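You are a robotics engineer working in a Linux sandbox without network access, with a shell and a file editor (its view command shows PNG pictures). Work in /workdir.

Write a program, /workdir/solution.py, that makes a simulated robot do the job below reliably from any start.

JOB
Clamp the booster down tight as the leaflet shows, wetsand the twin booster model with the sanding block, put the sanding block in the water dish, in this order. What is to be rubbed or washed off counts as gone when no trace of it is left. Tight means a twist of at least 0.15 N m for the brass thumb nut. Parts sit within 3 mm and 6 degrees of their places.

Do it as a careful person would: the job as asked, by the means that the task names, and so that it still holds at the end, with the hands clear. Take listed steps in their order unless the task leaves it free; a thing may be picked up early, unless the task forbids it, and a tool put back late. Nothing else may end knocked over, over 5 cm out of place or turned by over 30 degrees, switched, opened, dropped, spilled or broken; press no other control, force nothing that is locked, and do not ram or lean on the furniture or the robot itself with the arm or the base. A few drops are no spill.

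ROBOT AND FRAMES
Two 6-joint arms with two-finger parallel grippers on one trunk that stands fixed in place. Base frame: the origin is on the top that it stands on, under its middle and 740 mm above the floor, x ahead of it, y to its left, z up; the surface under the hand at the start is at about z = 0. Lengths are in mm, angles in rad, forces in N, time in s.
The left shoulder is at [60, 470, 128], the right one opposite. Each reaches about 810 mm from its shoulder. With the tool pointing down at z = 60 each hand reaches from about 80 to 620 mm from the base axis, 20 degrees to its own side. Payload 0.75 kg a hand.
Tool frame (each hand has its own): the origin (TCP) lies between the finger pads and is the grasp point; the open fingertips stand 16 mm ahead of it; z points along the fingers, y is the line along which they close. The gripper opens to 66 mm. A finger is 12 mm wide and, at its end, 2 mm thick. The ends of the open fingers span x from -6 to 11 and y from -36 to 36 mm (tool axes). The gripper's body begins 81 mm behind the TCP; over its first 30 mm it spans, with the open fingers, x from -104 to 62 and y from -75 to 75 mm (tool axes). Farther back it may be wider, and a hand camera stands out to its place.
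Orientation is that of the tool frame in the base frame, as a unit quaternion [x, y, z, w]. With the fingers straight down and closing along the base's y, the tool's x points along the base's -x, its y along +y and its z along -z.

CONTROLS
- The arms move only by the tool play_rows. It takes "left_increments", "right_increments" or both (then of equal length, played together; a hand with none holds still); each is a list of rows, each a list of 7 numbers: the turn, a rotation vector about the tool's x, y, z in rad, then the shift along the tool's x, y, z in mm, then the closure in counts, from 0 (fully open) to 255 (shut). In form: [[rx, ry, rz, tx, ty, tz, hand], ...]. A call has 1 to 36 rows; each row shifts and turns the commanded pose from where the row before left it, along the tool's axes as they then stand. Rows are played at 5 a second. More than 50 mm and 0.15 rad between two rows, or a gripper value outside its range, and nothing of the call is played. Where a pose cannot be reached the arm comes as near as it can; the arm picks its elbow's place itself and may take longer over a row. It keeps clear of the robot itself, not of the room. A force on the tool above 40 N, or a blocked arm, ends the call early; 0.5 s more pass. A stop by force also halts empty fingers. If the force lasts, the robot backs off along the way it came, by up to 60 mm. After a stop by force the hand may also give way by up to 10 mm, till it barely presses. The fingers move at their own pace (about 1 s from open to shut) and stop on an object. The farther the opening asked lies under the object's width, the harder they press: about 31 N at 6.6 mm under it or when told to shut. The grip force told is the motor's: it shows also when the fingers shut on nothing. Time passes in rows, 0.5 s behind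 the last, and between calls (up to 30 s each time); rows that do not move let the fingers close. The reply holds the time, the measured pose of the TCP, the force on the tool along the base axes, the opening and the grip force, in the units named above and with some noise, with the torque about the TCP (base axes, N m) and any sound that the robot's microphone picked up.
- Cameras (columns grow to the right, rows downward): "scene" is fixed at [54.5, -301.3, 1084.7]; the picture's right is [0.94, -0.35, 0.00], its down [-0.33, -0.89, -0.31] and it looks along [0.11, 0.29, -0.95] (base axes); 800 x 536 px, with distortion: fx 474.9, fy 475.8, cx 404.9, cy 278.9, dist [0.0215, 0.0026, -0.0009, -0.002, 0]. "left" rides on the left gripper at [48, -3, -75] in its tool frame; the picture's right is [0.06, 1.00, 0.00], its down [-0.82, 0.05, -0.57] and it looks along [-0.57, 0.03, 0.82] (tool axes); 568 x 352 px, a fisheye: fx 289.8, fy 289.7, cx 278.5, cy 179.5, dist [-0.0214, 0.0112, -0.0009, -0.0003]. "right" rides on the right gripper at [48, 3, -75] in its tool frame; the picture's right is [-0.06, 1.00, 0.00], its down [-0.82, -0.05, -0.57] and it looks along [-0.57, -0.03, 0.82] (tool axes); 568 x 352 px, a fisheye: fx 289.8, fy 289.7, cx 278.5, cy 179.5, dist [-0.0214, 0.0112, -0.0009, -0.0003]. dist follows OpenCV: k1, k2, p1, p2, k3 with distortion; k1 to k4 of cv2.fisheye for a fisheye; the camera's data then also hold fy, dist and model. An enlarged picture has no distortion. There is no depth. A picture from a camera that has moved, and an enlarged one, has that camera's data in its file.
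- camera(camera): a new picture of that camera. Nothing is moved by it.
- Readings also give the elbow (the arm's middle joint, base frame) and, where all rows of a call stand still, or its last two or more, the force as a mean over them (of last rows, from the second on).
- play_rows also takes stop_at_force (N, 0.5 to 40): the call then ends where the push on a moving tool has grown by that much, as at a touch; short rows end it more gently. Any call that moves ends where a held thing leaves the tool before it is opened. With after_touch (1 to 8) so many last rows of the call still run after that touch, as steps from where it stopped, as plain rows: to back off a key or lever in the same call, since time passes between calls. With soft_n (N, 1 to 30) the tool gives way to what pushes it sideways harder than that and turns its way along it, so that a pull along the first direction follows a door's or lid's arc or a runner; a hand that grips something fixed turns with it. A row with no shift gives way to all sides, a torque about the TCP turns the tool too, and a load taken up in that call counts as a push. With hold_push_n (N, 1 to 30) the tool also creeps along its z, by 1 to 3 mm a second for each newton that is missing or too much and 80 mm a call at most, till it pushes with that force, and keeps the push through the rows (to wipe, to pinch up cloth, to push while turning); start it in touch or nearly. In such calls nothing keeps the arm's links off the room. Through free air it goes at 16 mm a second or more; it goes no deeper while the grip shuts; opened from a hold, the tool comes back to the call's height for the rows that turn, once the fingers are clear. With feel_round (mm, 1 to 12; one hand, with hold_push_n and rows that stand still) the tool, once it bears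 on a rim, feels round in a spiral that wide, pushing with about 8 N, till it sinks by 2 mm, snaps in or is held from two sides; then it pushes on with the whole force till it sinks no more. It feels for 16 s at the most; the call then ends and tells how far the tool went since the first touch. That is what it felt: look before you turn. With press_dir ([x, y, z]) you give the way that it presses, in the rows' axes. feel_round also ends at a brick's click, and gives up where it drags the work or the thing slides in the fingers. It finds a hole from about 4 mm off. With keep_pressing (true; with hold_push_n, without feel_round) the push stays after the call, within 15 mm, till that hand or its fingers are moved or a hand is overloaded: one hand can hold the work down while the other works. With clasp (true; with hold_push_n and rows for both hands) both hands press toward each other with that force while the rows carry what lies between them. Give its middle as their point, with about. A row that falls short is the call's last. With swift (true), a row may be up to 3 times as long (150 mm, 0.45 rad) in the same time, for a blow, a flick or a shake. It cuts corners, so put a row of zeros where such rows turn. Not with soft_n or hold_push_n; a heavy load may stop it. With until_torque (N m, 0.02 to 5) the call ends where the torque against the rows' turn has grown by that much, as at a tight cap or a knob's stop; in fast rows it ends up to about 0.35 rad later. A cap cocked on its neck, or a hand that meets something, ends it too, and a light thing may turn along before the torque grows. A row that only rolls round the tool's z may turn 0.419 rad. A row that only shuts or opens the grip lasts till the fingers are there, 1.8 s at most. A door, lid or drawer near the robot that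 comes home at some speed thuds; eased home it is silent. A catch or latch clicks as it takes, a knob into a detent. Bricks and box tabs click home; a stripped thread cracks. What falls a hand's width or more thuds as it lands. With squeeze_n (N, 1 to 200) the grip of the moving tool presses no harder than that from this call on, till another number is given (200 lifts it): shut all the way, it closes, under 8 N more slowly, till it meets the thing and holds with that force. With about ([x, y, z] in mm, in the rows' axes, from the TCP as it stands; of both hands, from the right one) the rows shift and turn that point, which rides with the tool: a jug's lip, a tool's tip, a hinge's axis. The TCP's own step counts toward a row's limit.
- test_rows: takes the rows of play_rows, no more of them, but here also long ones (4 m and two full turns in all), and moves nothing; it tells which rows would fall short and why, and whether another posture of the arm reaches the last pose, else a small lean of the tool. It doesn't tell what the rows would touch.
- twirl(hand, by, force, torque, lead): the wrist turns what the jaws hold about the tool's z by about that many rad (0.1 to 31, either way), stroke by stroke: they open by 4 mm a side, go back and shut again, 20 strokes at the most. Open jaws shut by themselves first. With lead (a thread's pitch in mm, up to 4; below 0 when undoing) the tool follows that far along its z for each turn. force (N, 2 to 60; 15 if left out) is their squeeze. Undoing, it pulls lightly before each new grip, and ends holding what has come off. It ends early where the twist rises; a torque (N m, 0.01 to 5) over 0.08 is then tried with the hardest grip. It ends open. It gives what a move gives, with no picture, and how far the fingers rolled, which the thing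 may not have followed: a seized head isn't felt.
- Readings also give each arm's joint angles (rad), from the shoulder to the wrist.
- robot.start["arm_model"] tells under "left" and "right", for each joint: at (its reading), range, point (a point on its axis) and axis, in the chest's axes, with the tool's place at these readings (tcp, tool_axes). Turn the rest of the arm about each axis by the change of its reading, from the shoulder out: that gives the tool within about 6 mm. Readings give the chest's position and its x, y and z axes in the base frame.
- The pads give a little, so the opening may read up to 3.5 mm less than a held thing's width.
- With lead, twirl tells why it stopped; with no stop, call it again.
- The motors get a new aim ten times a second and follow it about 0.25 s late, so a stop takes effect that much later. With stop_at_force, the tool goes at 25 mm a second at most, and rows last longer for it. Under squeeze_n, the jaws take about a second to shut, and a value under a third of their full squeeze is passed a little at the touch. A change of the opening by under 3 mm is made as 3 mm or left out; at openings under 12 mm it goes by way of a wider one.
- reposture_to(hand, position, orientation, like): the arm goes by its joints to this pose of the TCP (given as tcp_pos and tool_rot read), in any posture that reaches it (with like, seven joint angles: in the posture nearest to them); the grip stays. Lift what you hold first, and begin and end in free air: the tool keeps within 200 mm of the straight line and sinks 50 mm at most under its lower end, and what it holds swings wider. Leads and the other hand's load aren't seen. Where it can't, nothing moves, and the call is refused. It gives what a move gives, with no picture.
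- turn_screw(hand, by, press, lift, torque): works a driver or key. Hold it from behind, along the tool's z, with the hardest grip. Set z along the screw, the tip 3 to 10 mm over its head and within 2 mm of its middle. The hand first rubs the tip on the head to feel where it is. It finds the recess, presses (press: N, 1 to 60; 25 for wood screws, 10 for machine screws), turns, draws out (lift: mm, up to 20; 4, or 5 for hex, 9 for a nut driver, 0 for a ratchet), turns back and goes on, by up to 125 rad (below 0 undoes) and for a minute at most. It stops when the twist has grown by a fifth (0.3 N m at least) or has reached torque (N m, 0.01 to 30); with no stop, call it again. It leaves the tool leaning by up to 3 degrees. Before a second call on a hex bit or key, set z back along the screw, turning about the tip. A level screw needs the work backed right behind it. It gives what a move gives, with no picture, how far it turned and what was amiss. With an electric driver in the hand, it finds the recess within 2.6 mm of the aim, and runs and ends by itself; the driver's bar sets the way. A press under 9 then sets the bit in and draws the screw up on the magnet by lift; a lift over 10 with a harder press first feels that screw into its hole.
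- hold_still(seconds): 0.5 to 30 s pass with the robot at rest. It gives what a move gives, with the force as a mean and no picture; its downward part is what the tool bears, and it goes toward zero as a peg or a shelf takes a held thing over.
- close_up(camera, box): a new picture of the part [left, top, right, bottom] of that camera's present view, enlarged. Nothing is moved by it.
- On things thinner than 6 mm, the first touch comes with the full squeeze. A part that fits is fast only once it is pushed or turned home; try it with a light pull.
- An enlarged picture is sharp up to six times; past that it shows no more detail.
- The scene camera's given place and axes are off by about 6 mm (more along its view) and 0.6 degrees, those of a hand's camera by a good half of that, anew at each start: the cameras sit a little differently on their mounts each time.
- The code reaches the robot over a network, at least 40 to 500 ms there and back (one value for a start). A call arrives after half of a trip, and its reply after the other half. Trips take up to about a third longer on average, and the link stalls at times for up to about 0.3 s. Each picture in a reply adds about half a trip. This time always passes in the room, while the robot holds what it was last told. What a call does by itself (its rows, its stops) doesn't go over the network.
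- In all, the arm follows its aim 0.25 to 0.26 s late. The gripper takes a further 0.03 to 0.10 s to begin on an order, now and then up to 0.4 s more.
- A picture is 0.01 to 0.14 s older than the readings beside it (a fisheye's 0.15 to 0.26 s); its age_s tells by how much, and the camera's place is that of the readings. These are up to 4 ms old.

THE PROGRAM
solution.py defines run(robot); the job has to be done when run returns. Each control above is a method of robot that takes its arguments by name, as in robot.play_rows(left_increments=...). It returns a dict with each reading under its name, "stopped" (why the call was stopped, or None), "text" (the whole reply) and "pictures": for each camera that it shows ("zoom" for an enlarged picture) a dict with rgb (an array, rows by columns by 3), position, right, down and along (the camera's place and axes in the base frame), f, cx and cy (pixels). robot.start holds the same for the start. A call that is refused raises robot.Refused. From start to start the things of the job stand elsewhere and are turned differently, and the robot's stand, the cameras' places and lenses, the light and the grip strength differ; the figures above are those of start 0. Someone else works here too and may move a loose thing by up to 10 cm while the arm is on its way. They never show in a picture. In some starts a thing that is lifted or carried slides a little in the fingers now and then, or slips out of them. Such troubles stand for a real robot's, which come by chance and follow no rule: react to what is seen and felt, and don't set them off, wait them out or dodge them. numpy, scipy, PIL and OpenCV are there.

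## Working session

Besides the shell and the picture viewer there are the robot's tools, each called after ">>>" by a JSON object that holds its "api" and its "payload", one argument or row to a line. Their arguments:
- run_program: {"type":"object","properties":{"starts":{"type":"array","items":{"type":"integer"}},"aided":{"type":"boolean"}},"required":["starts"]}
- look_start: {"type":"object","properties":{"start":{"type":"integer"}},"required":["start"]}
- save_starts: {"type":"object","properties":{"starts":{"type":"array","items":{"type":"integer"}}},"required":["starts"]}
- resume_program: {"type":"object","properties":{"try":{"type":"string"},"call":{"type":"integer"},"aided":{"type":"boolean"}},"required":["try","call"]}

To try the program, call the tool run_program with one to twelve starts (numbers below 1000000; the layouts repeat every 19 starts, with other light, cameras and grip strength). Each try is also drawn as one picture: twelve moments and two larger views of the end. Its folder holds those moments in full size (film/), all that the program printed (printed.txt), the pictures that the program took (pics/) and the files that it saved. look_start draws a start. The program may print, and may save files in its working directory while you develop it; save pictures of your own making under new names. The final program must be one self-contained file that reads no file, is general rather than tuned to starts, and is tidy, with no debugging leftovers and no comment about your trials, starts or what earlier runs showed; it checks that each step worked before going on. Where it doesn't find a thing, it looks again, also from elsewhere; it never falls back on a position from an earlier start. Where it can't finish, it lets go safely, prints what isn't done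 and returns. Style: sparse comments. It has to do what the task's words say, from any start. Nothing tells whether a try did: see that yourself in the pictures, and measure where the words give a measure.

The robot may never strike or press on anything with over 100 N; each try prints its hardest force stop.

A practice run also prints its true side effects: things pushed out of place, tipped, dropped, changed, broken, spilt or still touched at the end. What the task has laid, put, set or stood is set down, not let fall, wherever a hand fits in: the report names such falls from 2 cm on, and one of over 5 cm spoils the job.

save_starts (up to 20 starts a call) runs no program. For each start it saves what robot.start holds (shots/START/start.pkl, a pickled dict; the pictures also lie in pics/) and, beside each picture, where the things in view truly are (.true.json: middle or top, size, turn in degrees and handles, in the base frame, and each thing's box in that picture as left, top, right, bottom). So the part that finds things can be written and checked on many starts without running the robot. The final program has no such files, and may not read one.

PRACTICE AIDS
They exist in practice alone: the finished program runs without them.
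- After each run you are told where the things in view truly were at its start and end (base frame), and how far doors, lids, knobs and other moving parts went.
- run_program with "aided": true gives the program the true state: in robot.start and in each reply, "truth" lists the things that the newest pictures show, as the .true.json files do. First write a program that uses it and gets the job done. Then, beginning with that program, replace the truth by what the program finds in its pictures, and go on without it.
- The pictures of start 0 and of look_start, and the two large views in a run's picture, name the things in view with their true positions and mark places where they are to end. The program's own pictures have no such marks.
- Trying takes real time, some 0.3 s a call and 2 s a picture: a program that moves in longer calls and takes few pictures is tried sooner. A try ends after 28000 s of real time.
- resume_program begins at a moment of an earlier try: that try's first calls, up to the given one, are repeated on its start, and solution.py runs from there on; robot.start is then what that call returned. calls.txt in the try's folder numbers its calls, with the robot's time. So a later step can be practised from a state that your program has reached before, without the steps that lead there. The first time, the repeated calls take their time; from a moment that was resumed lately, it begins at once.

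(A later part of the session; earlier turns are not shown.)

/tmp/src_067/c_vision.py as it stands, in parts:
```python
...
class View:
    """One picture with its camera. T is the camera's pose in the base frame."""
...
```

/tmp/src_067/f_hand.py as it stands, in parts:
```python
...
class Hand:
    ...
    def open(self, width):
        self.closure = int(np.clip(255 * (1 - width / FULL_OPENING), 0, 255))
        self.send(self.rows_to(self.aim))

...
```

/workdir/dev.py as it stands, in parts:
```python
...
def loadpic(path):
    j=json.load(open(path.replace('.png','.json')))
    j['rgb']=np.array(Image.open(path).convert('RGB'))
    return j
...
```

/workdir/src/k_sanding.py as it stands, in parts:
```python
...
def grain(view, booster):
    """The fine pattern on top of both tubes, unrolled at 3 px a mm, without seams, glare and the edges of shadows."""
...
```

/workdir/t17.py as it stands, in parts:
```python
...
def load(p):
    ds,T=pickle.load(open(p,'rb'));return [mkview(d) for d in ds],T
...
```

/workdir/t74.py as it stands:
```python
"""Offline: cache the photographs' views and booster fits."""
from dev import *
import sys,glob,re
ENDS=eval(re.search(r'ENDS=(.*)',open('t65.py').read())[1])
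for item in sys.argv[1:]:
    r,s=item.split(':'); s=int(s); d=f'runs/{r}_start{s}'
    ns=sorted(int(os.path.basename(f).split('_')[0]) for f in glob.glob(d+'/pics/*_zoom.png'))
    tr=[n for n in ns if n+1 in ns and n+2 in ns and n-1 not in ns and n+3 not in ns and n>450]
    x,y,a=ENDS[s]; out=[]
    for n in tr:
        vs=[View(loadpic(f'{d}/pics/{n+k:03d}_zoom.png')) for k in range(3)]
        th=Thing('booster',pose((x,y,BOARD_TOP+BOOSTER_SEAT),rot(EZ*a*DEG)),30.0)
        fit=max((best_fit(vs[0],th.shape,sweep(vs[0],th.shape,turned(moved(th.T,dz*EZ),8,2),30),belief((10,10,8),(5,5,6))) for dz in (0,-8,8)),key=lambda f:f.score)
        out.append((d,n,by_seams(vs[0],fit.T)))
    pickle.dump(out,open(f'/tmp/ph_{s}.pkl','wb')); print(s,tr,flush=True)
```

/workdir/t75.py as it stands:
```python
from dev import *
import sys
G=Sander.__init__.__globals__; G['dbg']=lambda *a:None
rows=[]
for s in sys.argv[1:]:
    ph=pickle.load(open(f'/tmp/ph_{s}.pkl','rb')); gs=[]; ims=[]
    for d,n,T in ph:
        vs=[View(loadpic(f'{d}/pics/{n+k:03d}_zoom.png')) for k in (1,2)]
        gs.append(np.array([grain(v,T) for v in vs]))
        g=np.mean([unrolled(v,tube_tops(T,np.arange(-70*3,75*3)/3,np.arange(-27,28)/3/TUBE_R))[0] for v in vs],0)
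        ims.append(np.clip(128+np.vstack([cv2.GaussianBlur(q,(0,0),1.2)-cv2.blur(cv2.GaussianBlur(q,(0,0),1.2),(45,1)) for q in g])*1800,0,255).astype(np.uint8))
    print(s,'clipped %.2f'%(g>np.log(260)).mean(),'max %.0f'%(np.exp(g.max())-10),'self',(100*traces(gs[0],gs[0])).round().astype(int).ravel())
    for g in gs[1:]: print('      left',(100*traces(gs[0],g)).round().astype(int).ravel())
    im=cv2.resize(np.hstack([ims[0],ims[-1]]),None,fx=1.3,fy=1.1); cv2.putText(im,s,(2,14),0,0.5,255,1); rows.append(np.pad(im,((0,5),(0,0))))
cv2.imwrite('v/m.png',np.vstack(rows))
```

>>> {"api": "run_program", "payload": {
  "starts": [450,453,462,463,464,465,466,467,468,469,470,471]
}}

```text
start 450: the program ran to its end; ended at 1844 s after 908 calls; force stops 0; side effects: none; picture: runs/067_start450/film.png
truly, at the start (base frame, mm): cradle plate middle [310.0, 0.0, 52.0], turned -90.0 degrees; twin booster model middle [425.0, 250.0, 24.0], turned -90.0 degrees; blue saddle middle [173.0, -108.0, 15.0], turned -101.0 degrees; blue saddle middle [91.0, 170.0, 11.0], turned 87.0 degrees; blue saddle middle [265.0, 274.0, 19.0], turned -90.0 degrees; orange clamp bar middle [137.0, 266.0, 11.0], turned 128.0 degrees; orange clamp bar middle [265.0, 342.0, 19.0], turned 118.0 degrees; brass thumb nut middle [442.0, -109.0, 16.0], turned 141.0 degrees; brass thumb nut middle [400.0, -368.0, 16.0], turned -56.0 degrees; sanding block middle [191.0, 95.0, 18.0], turned -49.0 degrees; wet dish top [238.0, -262.0, 13.0], turned 140.0 degrees; sanding board middle [360.0, 0.0, 4.0], turned -90.0 degrees; water dish middle [238.0, -262.0, 24.0], turned 140.0 degrees; cradle leaflet middle [642.0, 1.0, 133.0], turned -92.0 degrees; folded blue t-shirt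 middle [387.0, 590.0, 31.0], turned -89.0 degrees; folded blue t-shirt middle [397.0, 594.0, 10.0], turned -91.0 degrees
truly, at the end (base frame, mm): cradle plate middle [310.0, -1.0, 52.0], turned -90.0 degrees; twin booster model middle [310.0, 0.0, 53.0], turned 90.0 degrees; blue saddle middle [310.0, 0.0, 34.0], turned -90.0 degrees; blue saddle middle [311.0, 93.0, 34.0], turned -90.0 degrees; blue saddle middle [310.0, -94.0, 34.0], turned -90.0 degrees; orange clamp bar middle [310.0, -94.0, 70.0], turned -90.0 degrees; orange clamp bar middle [310.0, 93.0, 70.0], turned 91.0 degrees; brass thumb nut middle [310.0, -95.0, 88.0], turned 144.0 degrees; brass thumb nut middle [310.0, 93.0, 88.0], turned 179.0 degrees; sanding block middle [238.0, -262.0, 25.0], turned -102.0 degrees; wet dish top [238.0, -262.0, 13.0], turned 140.0 degrees; folded blue t-shirt middle [387.0, 590.0, 31.0], turned -89.0 degrees; folded blue t-shirt middle [397.0, 594.0, 10.0], turned -91.0 degrees; water dish middle [238.0, -262.0, 24.0], turned 140.0 degrees

start 453: the program ran to its end; ended at 1690 s after 839 calls; force stops 0; side effects: none; picture: runs/067_start453/film.png
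truly, at the start (base frame, mm): cradle plate middle [288.0, -70.0, 51.0], turned 167.0 degrees; twin booster model middle [425.0, 201.0, 24.0], turned -90.0 degrees; blue saddle middle [87.0, 129.0, 11.0], turned -134.0 degrees; blue saddle middle [274.0, 166.0, 19.0], turned 90.0 degrees; blue saddle middle [255.0, 273.0, 19.0], turned 73.0 degrees; orange clamp bar middle [156.0, 203.0, 11.0], turned -86.0 degrees; orange clamp bar middle [281.0, 364.0, 15.0], turned -159.0 degrees; brass thumb nut middle [499.0, -202.0, 16.0], turned 3.0 degrees; brass thumb nut middle [461.0, -361.0, 16.0], turned 179.0 degrees; sanding block middle [177.0, 69.0, 16.0], turned 145.0 degrees; wet dish top [275.0, -359.0, 13.0], turned -90.0 degrees; sanding board middle [360.0, -49.0, 4.0], turned -90.0 degrees; folded blue t-shirt middle [387.0, 540.0, 31.0], turned -89.0 degrees; cradle leaflet middle [640.0, -62.0, 133.0], turned -91.0 degrees; water dish middle [275.0, -359.0, 24.0], turned -90.0 degrees; folded blue t-shirt middle [397.0, 545.0, 10.0], turned -91.0 degrees
truly, at the end (base frame, mm): cradle plate middle [287.0, -69.0, 51.0], turned 167.0 degrees; twin booster model middle [286.0, -68.0, 52.0], turned 167.0 degrees; blue saddle middle [379.0, -91.0, 34.0], turned 167.0 degrees; blue saddle middle [287.0, -69.0, 33.0], turned -13.0 degrees; blue saddle middle [196.0, -47.0, 32.0], turned -13.0 degrees; orange clamp bar middle [378.0, -90.0, 70.0], turned -14.0 degrees; orange clamp bar middle [195.0, -47.0, 68.0], turned -13.0 degrees; brass thumb nut middle [378.0, -90.0, 88.0], turned 91.0 degrees; brass thumb nut middle [195.0, -47.0, 86.0], turned -102.0 degrees; sanding block middle [276.0, -359.0, 25.0], turned 131.0 degrees; wet dish top [275.0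, -359.0, 13.0], turned -90.0 degrees; folded blue t-shirt middle [387.0, 540.0, 31.0], turned -89.0 degrees; water dish middle [275.0, -359.0, 24.0], turned -90.0 degrees; folded blue t-shirt middle [397.0, 545.0, 10.0], turned -91.0 degrees
sanding: a part of the booster cannot be checked in this light

start 462: the program ran to its end; ended at 1828 s after 858 calls; force stops 0; side effects: none; picture: runs/067_start462/film.png
truly, at the start (base frame, mm): cradle plate middle [281.0, -225.0, 51.0], turned -171.0 degrees; twin booster model middle [425.0, 100.0, 24.0], turned -90.0 degrees; blue saddle middle [316.0, 83.0, 19.0], turned 131.0 degrees; blue saddle middle [117.0, -54.0, 11.0], turned 175.0 degrees; blue saddle middle [142.0, 180.0, 11.0], turned 151.0 degrees; orange clamp bar middle [288.0, 207.0, 19.0], turned -143.0 degrees; orange clamp bar middle [180.0, 245.0, 15.0], turned -89.0 degrees; brass thumb nut middle [469.0, -208.0, 16.0], turned 69.0 degrees; brass thumb nut middle [487.0, -438.0, 16.0], turned -52.0 degrees; sanding block middle [70.0, -287.0, 12.0], turned 52.0 degrees; wet dish top [275.0, -460.0, 13.0], turned -90.0 degrees; sanding board middle [360.0, -150.0, 4.0], turned -90.0 degrees; cradle leaflet middle [637.0, -169.0, 133.0], turned -88.0 degrees; water dish middle [275.0, -460.0, 24.0], turned -90.0 degrees; folded blue t-shirt middle [387.0, 440.0, 31.0], turned -89.0 degrees
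truly, at the end (base frame, mm): cradle plate middle [280.0, -224.0, 51.0], turned -171.0 degrees; twin booster model middle [280.0, -225.0, 52.0], turned 9.0 degrees; blue saddle middle [187.0, -239.0, 32.0], turned -171.0 degrees; blue saddle middle [280.0, -225.0, 33.0], turned 9.0 degrees; blue saddle middle [373.0, -210.0, 34.0], turned 9.0 degrees; orange clamp bar middle [187.0, -239.0, 68.0], turned -171.0 degrees; orange clamp bar middle [372.0, -210.0, 70.0], turned -171.0 degrees; brass thumb nut middle [186.0, -239.0, 86.0], turned -39.0 degrees; brass thumb nut middle [372.0, -210.0, 88.0], turned -95.0 degrees; sanding block middle [274.0, -460.0, 25.0], turned -30.0 degrees; wet dish top [275.0, -460.0, 13.0], turned -90.0 degrees; water dish middle [275.0, -460.0, 24.0], turned -90.0 degrees; folded blue t-shirt middle [387.0, 440.0, 31.0], turned -89.0 degrees; folded blue t-shirt middle [397.0, 445.0, 10.0], turned -91.0 degrees; sanding board middle [360.0, -150.0, 4.0], turned -90.0 degrees

start 463: the program ran to its end; ended at 1824 s after 897 calls; force stops 0; side effects: none; picture: runs/067_start463/film.png
truly, at the start (base frame, mm): cradle plate middle [310.0, -150.0, 52.0], turned -90.0 degrees; twin booster model middle [425.0, 100.0, 24.0], turned -90.0 degrees; blue saddle middle [330.0, 40.0, 19.0], turned 39.0 degrees; blue saddle middle [197.0, -47.0, 18.0], turned -118.0 degrees; blue saddle middle [208.0, 87.0, 19.0], turned 53.0 degrees; orange clamp bar middle [209.0, 158.0, 15.0], turned 116.0 degrees; orange clamp bar middle [233.0, 243.0, 15.0], turned -33.0 degrees; brass thumb nut middle [507.0, -119.0, 16.0], turned -86.0 degrees; brass thumb nut middle [363.0, -455.0, 16.0], turned -4.0 degrees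; sanding block middle [311.0, -380.0, 20.0], turned -129.0 degrees; wet dish top [158.0, -295.0, 9.0], turned -95.0 degrees; sanding board middle [360.0, -150.0, 4.0], turned -90.0 degrees; water dish middle [157.0, -295.0, 20.0], turned -95.0 degrees; cradle leaflet middle [641.0, -199.0, 133.0], turned -90.0 degrees
truly, at the end (base frame, mm): cradle plate middle [310.0, -150.0, 52.0], turned -90.0 degrees; twin booster model middle [309.0, -152.0, 53.0], turned 90.0 degrees; blue saddle middle [310.0, -244.0, 34.0], turned 90.0 degrees; blue saddle middle [309.0, -150.0, 34.0], turned -90.0 degrees; blue saddle middle [309.0, -56.0, 34.0], turned -90.0 degrees; orange clamp bar middle [310.0, -244.0, 70.0], turned -89.0 degrees; orange clamp bar middle [309.0, -57.0, 70.0], turned -90.0 degrees; brass thumb nut middle [310.0, -244.0, 88.0], turned -89.0 degrees; brass thumb nut middle [309.0, -56.0, 88.0], turned 35.0 degrees; sanding block middle [159.0, -296.0, 21.0], turned -67.0 degrees; wet dish top [157.0, -295.0, 9.0], turned -95.0 degrees; folded blue t-shirt middle [387.0, 440.0, 31.0], turned -89.0 degrees; folded blue t-shirt middle [397.0, 444.0, 10.0], turned -91.0 degrees; water dish middle [156.0, -295.0, 20.0], turned -95.0 degrees; sanding board middle [360.0, -150.0, 4.0], turned -90.0 degrees
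fitting a saddle: the fingers met something beside the saddle

start 464: the program ran to its end; ended at 1845 s after 927 calls; force stops 0; side effects: none; picture: runs/067_start464/film.png
truly, at the start (base frame, mm): cradle plate middle [316.0, -88.0, 52.0], turned 21.0 degrees; twin booster model middle [425.0, 200.0, 24.0], turned -90.0 degrees; blue saddle middle [127.0, 55.0, 11.0], turned 105.0 degrees; blue saddle middle [311.0, 86.0, 19.0], turned -180.0 degrees; blue saddle middle [194.0, 218.0, 18.0], turned -101.0 degrees; orange clamp bar middle [293.0, 362.0, 15.0], turned 138.0 degrees; orange clamp bar middle [105.0, 277.0, 11.0], turned 180.0 degrees; brass thumb nut middle [444.0, -257.0, 16.0], turned -14.0 degrees; brass thumb nut middle [420.0, -419.0, 16.0], turned 67.0 degrees; sanding block middle [217.0, -253.0, 20.0], turned -107.0 degrees; wet dish top [308.0, -370.0, 13.0], turned -13.0 degrees; sanding board middle [360.0, -50.0, 4.0], turned -90.0 degrees; water dish middle [308.0, -370.0, 24.0], turned -13.0 degrees; cradle leaflet middle [635.0, -50.0, 133.0], turned -90.0 degrees; folded blue t-shirt middle [387.0, 540.0, 31.0], turned -89.0 degrees
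truly, at the end (base frame, mm): cradle plate middle [316.0, -87.0, 52.0], turned 22.0 degrees; twin booster model middle [315.0, -87.0, 53.0], turned 22.0 degrees; blue saddle middle [229.0, -122.0, 34.0], turned 22.0 degrees; blue saddle middle [316.0, -87.0, 34.0], turned -158.0 degrees; blue saddle middle [403.0, -52.0, 34.0], turned 22.0 degrees; orange clamp bar middle [403.0, -51.0, 70.0], turned 24.0 degrees; orange clamp bar middle [229.0, -122.0, 70.0], turned -159.0 degrees; brass thumb nut middle [229.0, -122.0, 88.0], turned -97.0 degrees; brass thumb nut middle [403.0, -51.0, 88.0], turned 18.0 degrees; sanding block middle [308.0, -370.0, 25.0], turned 162.0 degrees; wet dish top [308.0, -370.0, 13.0], turned -13.0 degrees; water dish middle [308.0, -370.0, 24.0], turned -13.0 degrees; folded blue t-shirt middle [387.0, 540.0, 31.0], turned -89.0 degrees; folded blue t-shirt middle [397.0, 544.0, 10.0], turned -91.0 degrees

start 465: the program ran to its end; ended at 1693 s after 854 calls; force stops 0; side effects: none; picture: runs/067_start465/film.png
truly, at the start (base frame, mm): cradle plate middle [317.0, -89.0, 52.0], turned 151.0 degrees; twin booster model middle [425.0, 200.0, 24.0], turned -90.0 degrees; blue saddle middle [119.0, 130.0, 11.0], turned -24.0 degrees; blue saddle middle [315.0, 175.0, 19.0], turned 101.0 degrees; blue saddle middle [289.0, 341.0, 19.0], turned 93.0 degrees; orange clamp bar middle [185.0, 218.0, 15.0], turned 160.0 degrees; orange clamp bar middle [199.0, 323.0, 15.0], turned 37.0 degrees; brass thumb nut middle [440.0, -264.0, 16.0], turned -71.0 degrees; brass thumb nut middle [373.0, -365.0, 16.0], turned -24.0 degrees; sanding block middle [137.0, -261.0, 12.0], turned 23.0 degrees; wet dish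 top [254.0, -364.0, 13.0], turned -76.0 degrees; sanding board middle [360.0, -50.0, 4.0], turned -90.0 degrees; water dish middle [254.0, -364.0, 24.0], turned -76.0 degrees; cradle leaflet middle [635.0, -69.0, 133.0], turned -89.0 degrees; folded blue t-shirt middle [387.0, 540.0, 31.0], turned -89.0 degrees
truly, at the end (base frame, mm): cradle plate middle [317.0, -89.0, 52.0], turned 150.0 degrees; twin booster model middle [318.0, -90.0, 53.0], turned 150.0 degrees; blue saddle middle [398.0, -137.0, 34.0], turned -30.0 degrees; blue saddle middle [317.0, -89.0, 34.0], turned -30.0 degrees; blue saddle middle [236.0, -42.0, 34.0], turned -30.0 degrees; orange clamp bar middle [399.0, -136.0, 70.0], turned -30.0 degrees; orange clamp bar middle [236.0, -42.0, 70.0], turned 150.0 degrees; brass thumb nut middle [398.0, -136.0, 88.0], turned -21.0 degrees; brass thumb nut middle [236.0, -42.0, 88.0], turned 62.0 degrees; sanding block middle [256.0, -364.0, 25.0], turned 119.0 degrees; wet dish top [254.0, -364.0, 13.0], turned -76.0 degrees; folded blue t-shirt middle [387.0, 540.0, 31.0], turned -89.0 degrees; water dish middle [254.0, -364.0, 24.0], turned -76.0 degrees; folded blue t-shirt middle [397.0, 545.0, 10.0], turned -91.0 degrees

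start 466: the program ran to its end; ended at 2006 s after 924 calls; force stops 0; side effects: none; picture: runs/067_start466/film.png
truly, at the start (base frame, mm): cradle plate middle [271.0, -73.0, 52.0], turned 27.0 degrees; twin booster model middle [420.0, 210.0, 24.0], turned -91.0 degrees; blue saddle middle [296.0, 121.0, 19.0], turned -68.0 degrees; blue saddle middle [311.0, 186.0, 19.0], turned -110.0 degrees; blue saddle middle [168.0, 198.0, 11.0], turned -157.0 degrees; orange clamp bar middle [177.0, 338.0, 15.0], turned -81.0 degrees; orange clamp bar middle [61.0, 241.0, 11.0], turned -65.0 degrees; brass thumb nut middle [458.0, -167.0, 16.0], turned 132.0 degrees; brass thumb nut middle [349.0, -391.0, 16.0], turned -13.0 degrees; sanding block middle [274.0, -231.0, 20.0], turned -30.0 degrees; wet dish top [260.0, -347.0, 13.0], turned -91.0 degrees; sanding board middle [350.0, -39.0, 4.0], turned -91.0 degrees; water dish middle [260.0, -347.0, 24.0], turned -91.0 degrees; cradle leaflet middle [642.0, -39.0, 133.0], turned -89.0 degrees
truly, at the end (base frame, mm): cradle plate middle [270.0, -73.0, 52.0], turned 27.0 degrees; twin booster model middle [272.0, -73.0, 53.0], turned 27.0 degrees; blue saddle middle [270.0, -74.0, 34.0], turned -153.0 degrees; blue saddle middle [187.0, -117.0, 34.0], turned 27.0 degrees; blue saddle middle [354.0, -31.0, 34.0], turned -153.0 degrees; orange clamp bar middle [354.0, -31.0, 70.0], turned -152.0 degrees; orange clamp bar middle [187.0, -117.0, 70.0], turned 27.0 degrees; brass thumb nut middle [187.0, -116.0, 88.0], turned 79.0 degrees; brass thumb nut middle [354.0, -30.0, 88.0], turned -48.0 degrees; sanding block middle [258.0, -348.0, 25.0], turned 179.0 degrees; wet dish top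 [260.0, -348.0, 13.0], turned -91.0 degrees; folded blue t-shirt middle [387.0, 540.0, 31.0], turned -89.0 degrees; water dish middle [260.0, -348.0, 24.0], turned -91.0 degrees; folded blue t-shirt middle [397.0, 545.0, 10.0], turned -91.0 degrees

start 467: the program ran to its end; ended at 2357 s after 1054 calls; force stops 0; side effects: none; picture: runs/067_start467/film.png
truly, at the start (base frame, mm): cradle plate middle [308.0, -132.0, 52.0], turned -90.0 degrees; twin booster model middle [421.0, 119.0, 24.0], turned -90.0 degrees; blue saddle middle [292.0, 42.0, 19.0], turned -91.0 degrees; blue saddle middle [162.0, -16.0, 15.0], turned -67.0 degrees; blue saddle middle [184.0, 102.0, 17.0], turned 70.0 degrees; orange clamp bar middle [170.0, 226.0, 15.0], turned 143.0 degrees; orange clamp bar middle [289.0, 238.0, 19.0], turned 120.0 degrees; brass thumb nut middle [488.0, -230.0, 16.0], turned 103.0 degrees; brass thumb nut middle [459.0, -455.0, 16.0], turned -97.0 degrees; sanding block middle [319.0, -319.0, 20.0], turned -4.0 degrees; wet dish top [100.0, -243.0, 5.0], turned -147.0 degrees; sanding board middle [358.0, -132.0, 4.0], turned -90.0 degrees; cradle leaflet middle [643.0, -175.0, 133.0], turned -90.0 degrees; water dish middle [100.0, -243.0, 16.0], turned -147.0 degrees; folded blue t-shirt middle [387.0, 440.0, 31.0], turned -89.0 degrees; folded blue t-shirt middle [397.0, 445.0, 10.0], turned -91.0 degrees
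truly, at the end (base frame, mm): cradle plate middle [307.0, -134.0, 52.0], turned -90.0 degrees; twin booster model middle [307.0, -132.0, 53.0], turned 90.0 degrees; blue saddle middle [307.0, -133.0, 34.0], turned -90.0 degrees; blue saddle middle [306.0, -228.0, 34.0], turned -90.0 degrees; blue saddle middle [307.0, -40.0, 34.0], turned -90.0 degrees; orange clamp bar middle [307.0, -40.0, 70.0], turned 89.0 degrees; orange clamp bar middle [307.0, -227.0, 70.0], turned 90.0 degrees; brass thumb nut middle [307.0, -228.0, 88.0], turned 72.0 degrees; brass thumb nut middle [307.0, -40.0, 88.0], turned -58.0 degrees; sanding block middle [98.0, -243.0, 17.0], turned 116.0 degrees; wet dish top [100.0, -243.0, 5.0], turned -147.0 degrees; folded blue t-shirt middle [387.0, 440.0, 31.0], turned -89.0 degrees; folded blue t-shirt middle [397.0, 445.0, 10.0], turned -91.0 degrees; water dish middle [100.0, -243.0, 16.0], turned -147.0 degrees; sanding board middle [358.0, -132.0, 4.0], turned -90.0 degrees
fitting a booster: the booster does not go down to its seat
fitting a booster: the booster does not go down to its seat

start 468: the program ran to its end; ended at 1801 s after 814 calls; force stops 0; side effects: none; picture: runs/067_start468/film.png
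truly, at the start (base frame, mm): cradle plate middle [274.0, -123.0, 51.0], turned 168.0 degrees; twin booster model middle [425.0, 200.0, 24.0], turned -90.0 degrees; blue saddle middle [324.0, 42.0, 19.0], turned -100.0 degrees; blue saddle middle [136.0, 120.0, 11.0], turned -151.0 degrees; blue saddle middle [297.0, 305.0, 19.0], turned -72.0 degrees; orange clamp bar middle [228.0, 342.0, 15.0], turned 2.0 degrees; orange clamp bar middle [44.0, 231.0, 11.0], turned -149.0 degrees; brass thumb nut middle [457.0, -104.0, 16.0], turned -19.0 degrees; brass thumb nut middle [417.0, -379.0, 16.0], turned 78.0 degrees; sanding block middle [325.0, -245.0, 20.0], turned -175.0 degrees; wet dish top [256.0, -368.0, 13.0], turned -173.0 degrees; sanding board middle [360.0, -50.0, 4.0], turned -90.0 degrees; water dish middle [256.0, -368.0, 24.0], turned -173.0 degrees; cradle leaflet middle [635.0, -50.0, 133.0], turned -90.0 degrees; folded blue t-shirt middle [387.0, 540.0, 31.0], turned -89.0 degrees
truly, at the end (base frame, mm): cradle plate middle [273.0, -123.0, 51.0], turned 168.0 degrees; twin booster model middle [274.0, -124.0, 52.0], turned 169.0 degrees; blue saddle middle [273.0, -123.0, 33.0], turned -11.0 degrees; blue saddle middle [365.0, -142.0, 34.0], turned 169.0 degrees; blue saddle middle [181.0, -105.0, 32.0], turned 169.0 degrees; orange clamp bar middle [181.0, -104.0, 68.0], turned 169.0 degrees; orange clamp bar middle [364.0, -142.0, 70.0], turned 168.0 degrees; brass thumb nut middle [364.0, -143.0, 88.0], turned 59.0 degrees; brass thumb nut middle [180.0, -104.0, 86.0], turned 168.0 degrees; sanding block middle [255.0, -367.0, 25.0], turned 129.0 degrees; wet dish top [256.0, -368.0, 13.0], turned -173.0 degrees; folded blue t-shirt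 middle [387.0, 540.0, 31.0], turned -89.0 degrees; water dish middle [256.0, -368.0, 24.0], turned -173.0 degrees; folded blue t-shirt middle [397.0, 544.0, 10.0], turned -91.0 degrees

start 469: the program ran to its end; ended at 2214 s after 918 calls; force stops 0; side effects: none; picture: runs/067_start469/film.png
truly, at the start (base frame, mm): cradle plate middle [310.0, 0.0, 52.0], turned -90.0 degrees; twin booster model middle [425.0, 250.0, 24.0], turned -90.0 degrees; blue saddle middle [173.0, -108.0, 15.0], turned -101.0 degrees; blue saddle middle [91.0, 170.0, 11.0], turned 87.0 degrees; blue saddle middle [265.0, 274.0, 19.0], turned -90.0 degrees; orange clamp bar middle [137.0, 266.0, 11.0], turned 128.0 degrees; orange clamp bar middle [265.0, 342.0, 19.0], turned 118.0 degrees; brass thumb nut middle [442.0, -109.0, 16.0], turned 141.0 degrees; brass thumb nut middle [400.0, -368.0, 16.0], turned -55.0 degrees; sanding block middle [191.0, 96.0, 18.0], turned -49.0 degrees; wet dish top [238.0, -262.0, 13.0], turned 140.0 degrees; sanding board middle [360.0, 0.0, 4.0], turned -90.0 degrees; water dish middle [238.0, -262.0, 24.0], turned 140.0 degrees; cradle leaflet middle [642.0, 1.0, 133.0], turned -91.0 degrees; folded blue t-shirt middle [387.0, 590.0, 31.0], turned -89.0 degrees; folded blue t-shirt middle [397.0, 595.0, 10.0], turned -91.0 degrees
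truly, at the end (base frame, mm): cradle plate middle [310.0, 0.0, 52.0], turned -90.0 degrees; twin booster model middle [311.0, 1.0, 53.0], turned 90.0 degrees; blue saddle middle [311.0, 1.0, 34.0], turned -90.0 degrees; blue saddle middle [310.0, 94.0, 34.0], turned -90.0 degrees; blue saddle middle [311.0, -93.0, 34.0], turned -90.0 degrees; orange clamp bar middle [311.0, -93.0, 70.0], turned 90.0 degrees; orange clamp bar middle [310.0, 94.0, 70.0], turned 89.0 degrees; brass thumb nut middle [310.0, -94.0, 88.0], turned 150.0 degrees; brass thumb nut middle [310.0, 94.0, 88.0], turned -16.0 degrees; sanding block middle [238.0, -260.0, 25.0], turned -102.0 degrees; wet dish top [238.0, -262.0, 13.0], turned 140.0 degrees; folded blue t-shirt middle [387.0, 590.0, 31.0], turned -89.0 degrees; folded blue t-shirt middle [397.0, 595.0, 10.0], turned -91.0 degrees; water dish middle [238.0, -262.0, 24.0], turned 140.0 degrees

start 470: the program ran to its end; ended at 2597 s after 1205 calls; force stops 0; side effects: none; picture: runs/067_start470/film.png
truly, at the start (base frame, mm): cradle plate middle [269.0, -61.0, 52.0], turned -149.0 degrees; twin booster model middle [425.0, 200.0, 24.0], turned -90.0 degrees; blue saddle middle [277.0, 109.0, 19.0], turned 90.0 degrees; blue saddle middle [265.0, 174.0, 19.0], turned -89.0 degrees; blue saddle middle [265.0, 224.0, 19.0], turned -90.0 degrees; orange clamp bar middle [122.0, 219.0, 11.0], turned -100.0 degrees; orange clamp bar middle [234.0, 300.0, 19.0], turned -124.0 degrees; brass thumb nut middle [348.0, -215.0, 16.0], turned 173.0 degrees; brass thumb nut middle [400.0, -394.0, 16.0], turned 26.0 degrees; sanding block middle [316.0, -265.0, 20.0], turned 159.0 degrees; wet dish top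 [216.0, -325.0, 13.0], turned 84.0 degrees; sanding board middle [360.0, -50.0, 4.0], turned -90.0 degrees; water dish middle [216.0, -325.0, 24.0], turned 84.0 degrees; cradle leaflet middle [634.0, -70.0, 133.0], turned -90.0 degrees
truly, at the end (base frame, mm): cradle plate middle [268.0, -61.0, 52.0], turned -150.0 degrees; twin booster model middle [269.0, -61.0, 53.0], turned 30.0 degrees; blue saddle middle [269.0, -61.0, 34.0], turned 30.0 degrees; blue saddle middle [187.0, -109.0, 34.0], turned -150.0 degrees; blue saddle middle [350.0, -14.0, 34.0], turned -150.0 degrees; orange clamp bar middle [188.0, -109.0, 70.0], turned -151.0 degrees; orange clamp bar middle [349.0, -13.0, 70.0], turned -150.0 degrees; brass thumb nut middle [187.0, -108.0, 88.0], turned 91.0 degrees; brass thumb nut middle [349.0, -13.0, 88.0], turned 0.0 degrees; sanding block middle [216.0, -325.0, 25.0], turned 12.0 degrees; wet dish top [216.0, -325.0, 13.0], turned 84.0 degrees; folded blue t-shirt middle [387.0, 540.0, 31.0], turned -89.0 degrees; folded blue t-shirt middle [397.0, 545.0, 10.0], turned -91.0 degrees; water dish middle [216.0, -325.0, 24.0], turned 84.0 degrees
Not done: specks may be left on the booster

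start 471: the program ran to its end; ended at 2158 s after 923 calls; force stops 0; side effects: harm booked: primer damage (booster, law work: 0 to 3); picture: runs/067_start471/film.png
truly, at the start (base frame, mm): cradle plate middle [296.0, -70.0, 52.0], turned -90.0 degrees; twin booster model middle [425.0, 200.0, 24.0], turned -90.0 degrees; blue saddle middle [166.0, 77.0, 15.0], turned 72.0 degrees; blue saddle middle [309.0, 207.0, 19.0], turned 169.0 degrees; blue saddle middle [148.0, 229.0, 11.0], turned -95.0 degrees; orange clamp bar middle [213.0, 281.0, 15.0], turned -102.0 degrees; orange clamp bar middle [177.0, 347.0, 11.0], turned 121.0 degrees; brass thumb nut middle [429.0, -29.0, 16.0], turned -1.0 degrees; brass thumb nut middle [438.0, -322.0, 16.0], turned -7.0 degrees; sanding block middle [185.0, -164.0, 17.0], turned -33.0 degrees; wet dish top [167.0, -295.0, 10.0], turned 163.0 degrees; sanding board middle [360.0, -50.0, 4.0], turned -90.0 degrees; water dish middle [165.0, -295.0, 21.0], turned 163.0 degrees; cradle leaflet middle [643.0, 13.0, 133.0], turned -91.0 degrees; folded blue t-shirt middle [387.0, 540.0, 31.0], turned -89.0 degrees
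truly, at the end (base frame, mm): cradle plate middle [296.0, -70.0, 52.0], turned -90.0 degrees; twin booster model middle [296.0, -70.0, 53.0], turned 90.0 degrees; blue saddle middle [296.0, -70.0, 34.0], turned 90.0 degrees; blue saddle middle [296.0, -165.0, 34.0], turned -90.0 degrees; blue saddle middle [296.0, 23.0, 34.0], turned 90.0 degrees; orange clamp bar middle [296.0, -164.0, 70.0], turned -89.0 degrees; orange clamp bar middle [296.0, 24.0, 70.0], turned 90.0 degrees; brass thumb nut middle [296.0, -164.0, 88.0], turned -19.0 degrees; brass thumb nut middle [296.0, 24.0, 88.0], turned 18.0 degrees; sanding block middle [164.0, -296.0, 21.0], turned -73.0 degrees; wet dish top [165.0, -295.0, 9.0], turned 163.0 degrees; folded blue t-shirt middle [387.0, 540.0, 31.0], turned -89.0 degrees; folded blue t-shirt middle [397.0, 544.0, 10.0], turned -91.0 degrees; water dish middle [164.0, -295.0, 21.0], turned 163.0 degrees
fitting a booster: the left arm did not get there (stopped in row 4 (left hand): the held thing left the tool; the commanded pose is now the measured one)
```

```bash
cd /workdir; python - <<'E'
s=open('t65.py').read()
s=s.replace('ENDS={','ENDS={450:(310,0,90),462:(280,-225,9),463:(309,-152,90),464:(315,-87,22),465:(318,-90,150),466:(272,-73,27),467:(307,-132,90),468:(274,-124,169),469:(311,1,90),470:(269,-61,30),471:(296,-70,90),')
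open('t65.py','w').write(s)
E
(timeout 250 python t74.py 067:450 067:462 067:463 067:464 067:465 067:466 | grep -v seams) & (timeout 250 python t74.py 067:467 067:468 067:469 067:470 067:471 | grep -v seams); wait
python t75.py 450 462 463 464 465 466 467 468 469 470 471; cp v/m.png v/m1.png; python t65b.py 067 470 471 | grep -v seams; grep -il "primer" runs/*/printed.txt runs/*/*.txt 2>/dev/null | head; ls runs/067_start471 runs/067_start471/film; ls *.md *.txt 2>/dev/null
```

```text
467 [835, 1110]
468 [599, 864]
469 [690, 973]
470 [558, 832, 1048, 1263]
471 [705, 978]
450 [678, 960]
462 [646, 908]
463 [681, 950]
464 [679, 980]
465 [634, 903]
466 [701, 974]
450 clipped 0.09 max 255 self [110 119 149 131 185 133 133 126  35  45]
      left [ 6  8 19 16 28 12 23 15  9  7]
462 clipped 0.00 max 247 self [103 102 107 108 101 102 102  94 106 102]
      left [ 5  3 11  4  8 15  6  9 14  6]
463 clipped 0.07 max 255 self [103 101 108 125 126   0 103  59  17  27]
      left [ 6  3  2  8 16  0  9  7  8  9]
464 clipped 0.00 max 251 self [145 130 115 115 110 113 111 132  71 104]
      left [13  9 10  8 13 18 10 12 19 11]
465 clipped 0.00 max 243 self [  0 102 101 101 102  13 103 102  64  43]
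      left [0 1 1 2 7 4 8 6 4 9]
466 clipped 0.00 max 229 self [104 106 104 105 105 102  79 106 102 101]
      left [ 8  5  4  5  6 16  5  8 30 10]
467 clipped 0.08 max 255 self [114 107 108 109 120   0 115  63   9   4]
      left [ 9  4  4  6 17  0  8  5  2  5]
468 clipped 0.00 max 249 self [135 143 133 133 104  19 109 117 116 114]
      left [13 15 10 16  9 16  7  6 12  8]
469 clipped 0.06 max 255 self [108 109 112 130 114 131 129 125  75 114]
      left [ 6  8  6 11 14 10 13 12  5 12]
470 clipped 0.63 max 255 self [262313 234403 104724 108272 148036 575590 354621  28504  65710  31085]
      left [73491 35888 18821 14419 35965 54245 55761 23144 13331  7299]
      left [61309 40365 15783  9989 53984 74615 97230 21055  9745  7954]
      left [ 93391  41926  18389  17632  29940  65387 110058  30989  14631   8066]
471 clipped 0.00 max 249 self [103 102 103 103 104 105 104  50 103 105]
      left [ 4  2 20 25 17  7  9  9  7 10]
runs/067_start471:
calls.txt
film
film.png
pics
printed.txt
solution.py

runs/067_start471/film:
00_0s.png
01_54s.png
02_104s.png
03_187s.png
04_301s.png
05_466s.png
06_751s.png
07_936s.png
08_1154s.png
09_1422s.png
10_1756s.png
11_2158s.png
final_066.txt
final_067.txtTraceback (most recent call last):
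  File "/workdir/t65b.py", line 9, in <module>
    x,y,a=ENDS[s]
          ~~~~^^^
KeyError: 470
```

View /workdir/v/m1.png

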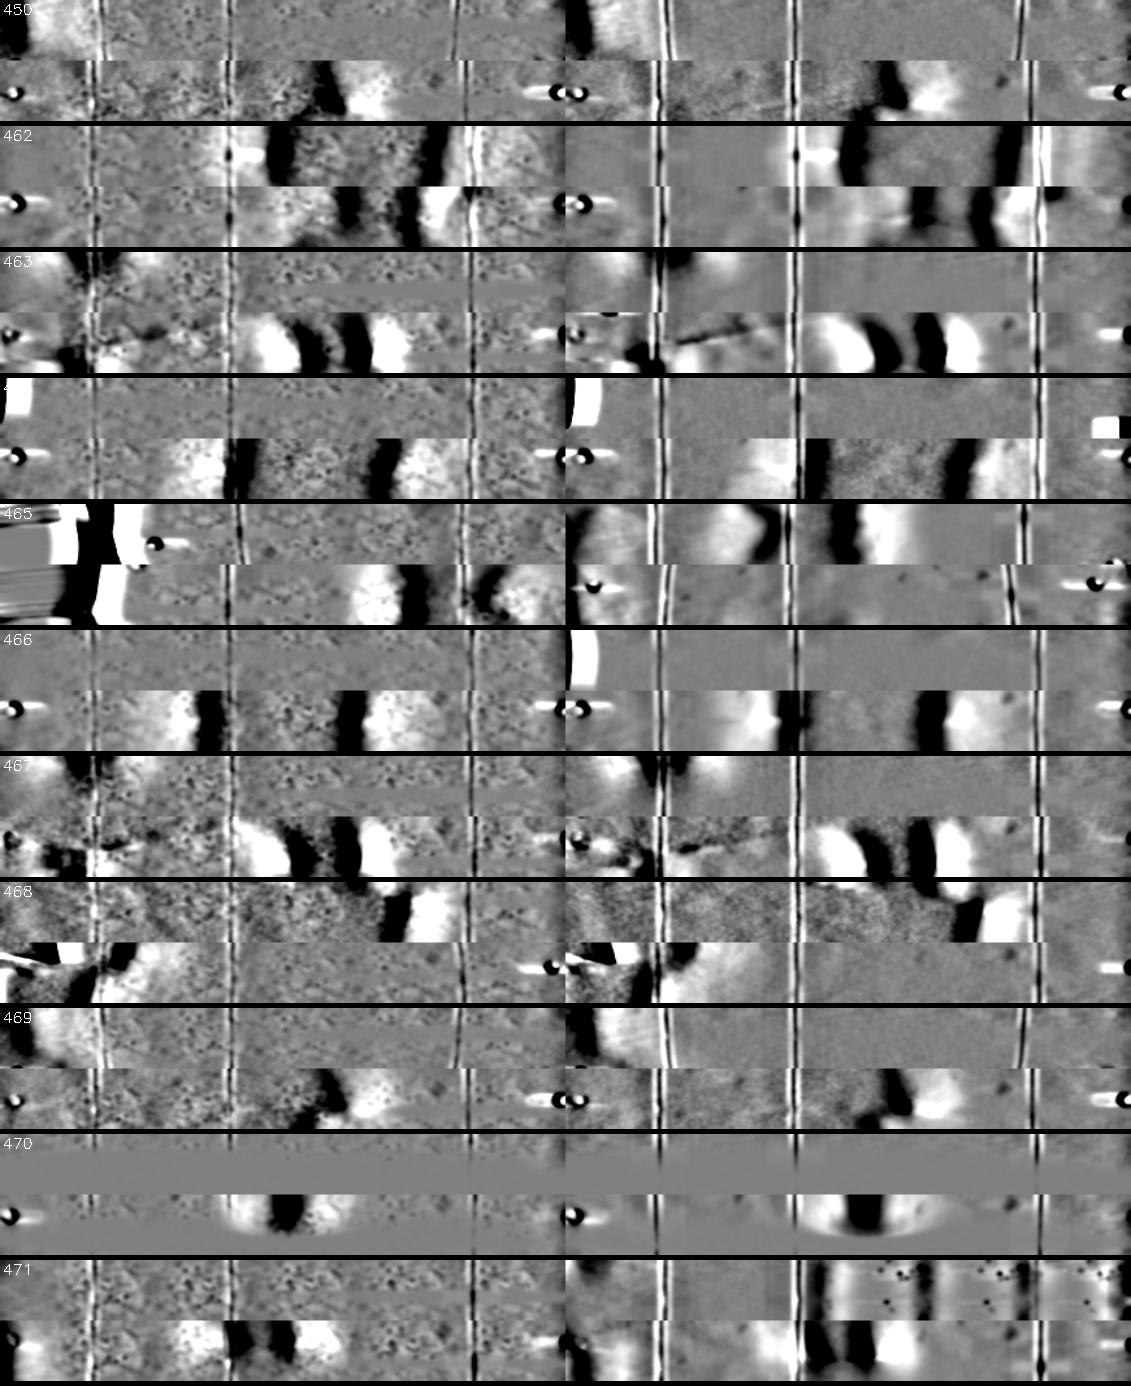

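View /workdir/v/m.png

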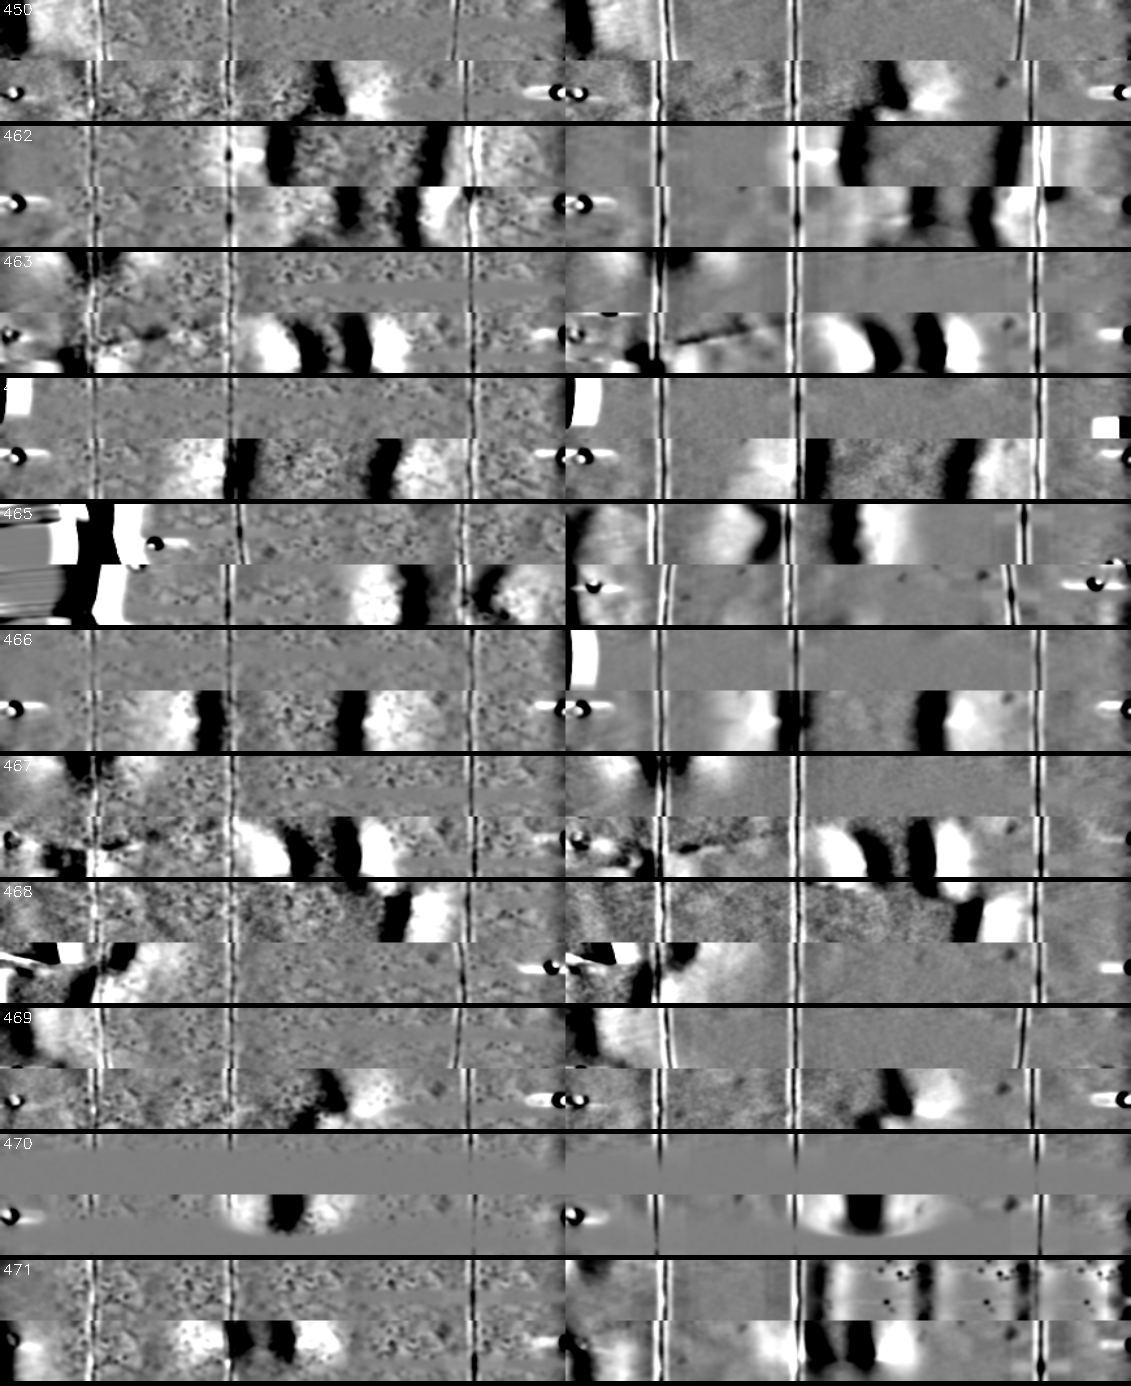

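```bash
cd /workdir && cat > t76.py <<'E'
import glob,sys,numpy as np
for d in sorted(glob.glob('runs/06[367]_start*')):
    L=[l.split() for l in open(d+'/calls.txt') if l.split()[0].isdigit()]
    t=np.array([float(l[1]) for l in L]); dt=np.diff(t); name=[l[3] for l in L][1:]
    out=[];i=0
    while i<len(dt):
        j=i
        while j<len(dt) and name[j]=='play_rows' and 2.2<dt[j]<6.6: j+=1
        if j-i>=14:
            seg=dt[i:j]; out.append(f"@{L[i+1][0]} {(seg<4).sum()}+{(seg>=4).sum()}x3={(seg<4).sum()+3*(seg>=4).sum()}")
            if d.endswith('471'): print('   ',''.join('3' if s>=4 else '1' for s in seg))
        i=j+1
    print(d[5:],' | '.join(o.ljust(20) for o in out))
E
python t76.py; cat > t77.py <<'E'
from dev import *
import sys
for s in sys.argv[1:]:
    ph=pickle.load(open(f'/tmp/ph_{s}.pkl','rb')); d,n,T=ph[0]
    vs=[View(loadpic(f'{d}/pics/{n+k:03d}_zoom.png')) for k in (1,2)]
    g=np.array([grain(v,T) for v in vs]); print(s,'unmasked',(g!=0).mean((1,2,3)).round(2).tolist(),'energy',[float('%.3g'%e) for e in (g[:,:,9:-9]**2).sum((1,2,3))/10],'cross %.3g'%((g[0]*g[1])[:,9:-9].sum()/10))
E
python t77.py 470 453 450 464 468 469 471 459 457 460 451; ls runs/*/log.txt | wc -l; grep -l "rub " runs/05*/log.txt | head -30
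```

```text
063_start448 @640 32+11x3=65      | @697 27+17x3=78      | @755 24+11x3=57      | @804 28+16x3=76     
063_start449 @841 28+15x3=73      | @898 27+17x3=78      | @956 19+15x3=64      | @1004 33+16x3=81    
066_start450 @652 28+12x3=64      | @706 30+17x3=81      | @767 22+13x3=61      | @816 32+18x3=86     
066_start451 @561 30+12x3=66      | @617 29+17x3=80      | @677 27+12x3=63      | @730 28+17x3=79     
066_start452 @624 26+12x3=62      | @676 31+16x3=79      | @737 29+11x3=62      | @791 30+17x3=81     
066_start453 @596 29+11x3=62      | @650 28+16x3=76      | @708 25+12x3=61      | @759 30+17x3=81      | @852 28+3x3=37       | @948 33+3x3=42      
066_start454 @626 28+11x3=61      | @679 29+17x3=80      | @739 26+12x3=62      | @791 31+17x3=82     
066_start455 @689 22+11x3=55      | @736 38+16x3=86      | @804 24+12x3=60      | @881 33+16x3=81     
066_start456 @682 30+11x3=63      | @737 29+16x3=77      | @796 25+11x3=58      | @846 28+17x3=79     
066_start457 @736 28+12x3=64      | @790 28+18x3=82      | @850 25+11x3=58      | @900 28+17x3=79     
066_start458 @693 31+11x3=64      | @749 28+17x3=79      | @808 28+12x3=64      | @862 33+17x3=84     
066_start459 @629 27+13x3=66      | @683 31+17x3=82      | @745 26+12x3=62      | @797 29+17x3=80     
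066_start460 @608 30+12x3=66      | @689 31+16x3=79      | @750 28+12x3=64      | @804 29+16x3=77     
066_start461 @587 28+12x3=64      | @641 31+16x3=79      | @702 28+12x3=64      | @756 30+17x3=81     
067_start450 @654 27+12x3=63      | @707 31+18x3=85      | @770 30+13x3=69      | @827 31+17x3=82     
067_start453 @600 27+11x3=60      | @652 28+16x3=76      | @710 24+11x3=57      | @759 32+16x3=80     
067_start462 @623 28+12x3=64      | @677 28+16x3=76      | @735 24+11x3=57      | @784 27+15x3=72     
067_start463 @655 27+12x3=63      | @708 28+18x3=82      | @768 23+11x3=56      | @816 32+17x3=83     
067_start464 @654 31+12x3=67      | @711 29+16x3=77      | @770 28+11x3=61      | @823 30+16x3=78     
067_start465 @612 31+11x3=64      | @668 28+16x3=76      | @726 24+11x3=57      | @775 30+17x3=81     
067_start466 @677 29+13x3=68      | @733 28+16x3=76      | @791 28+13x3=67      | @846 29+17x3=80     
067_start467 @281 15+1x3=18       | @806 27+13x3=66      | @860 30+16x3=78      | @920 29+12x3=65      | @975 31+16x3=79     
067_start468 @576 28+11x3=61      | @629 29+16x3=77      | @688 23+12x3=59      | @737 29+16x3=77     
067_start469 @665 28+13x3=67      | @720 30+19x3=87      | @783 23+12x3=59      | @832 36+17x3=87     
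067_start470 @537 30+12x3=66      | @593 29+17x3=80      | @653 28+11x3=61      | @706 28+17x3=79      | @798 26+2x3=32       | @840 30+3x3=39       | @887 26+2x3=32       | @929 30+3x3=39       | @1009 25+2x3=31      | @1050 30+2x3=36      | @1096 28+2x3=34      | @1140 31+2x3=37     
    11111111111111111111111111113333333333333
    1111111111111111333333333333333333
    1111111111111111111111111111111111111133333333333333
    11111111111111111111111111111133333333333333333
067_start471 @675 28+13x3=67      | @730 16+18x3=70      | @778 38+14x3=80      | @844 30+17x3=81     
470 unmasked [0.26, 0.04] energy [0.0678, 0.00179] cross 0.000548
453 unmasked [0.21, 0.21] energy [0.078, 0.0728] cross 0.0693
450 unmasked [0.6, 0.62] energy [0.207, 0.174] cross 0.111
464 unmasked [0.71, 0.73] energy [0.176, 0.155] cross 0.126
468 unmasked [0.59, 0.59] energy [0.271, 0.3] cross 0.174
469 unmasked [0.65, 0.64] energy [0.197, 0.203] cross 0.136
471 unmasked [0.72, 0.74] energy [0.242, 0.239] cross 0.223
459 unmasked [0.58, 0.59] energy [0.106, 0.109] cross 0.0974
457 unmasked [0.64, 0.64] energy [0.194, 0.222] cross 0.151
460 unmasked [0.82, 0.69] energy [0.213, 0.183] cross 0.179
451 unmasked [0.6, 0.6] energy [0.145, 0.146] cross 0.138
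125
runs/053_start424/log.txt
runs/053_start425/log.txt
runs/053_start426/log.txt
runs/053_start427/log.txt
runs/053_start428/log.txt
runs/053_start429/log.txt
runs/053_start430/log.txt
runs/053_start431/log.txt
runs/053_start432/log.txt
runs/053_start433/log.txt
runs/053_start434/log.txt
runs/053_start435/log.txt
```

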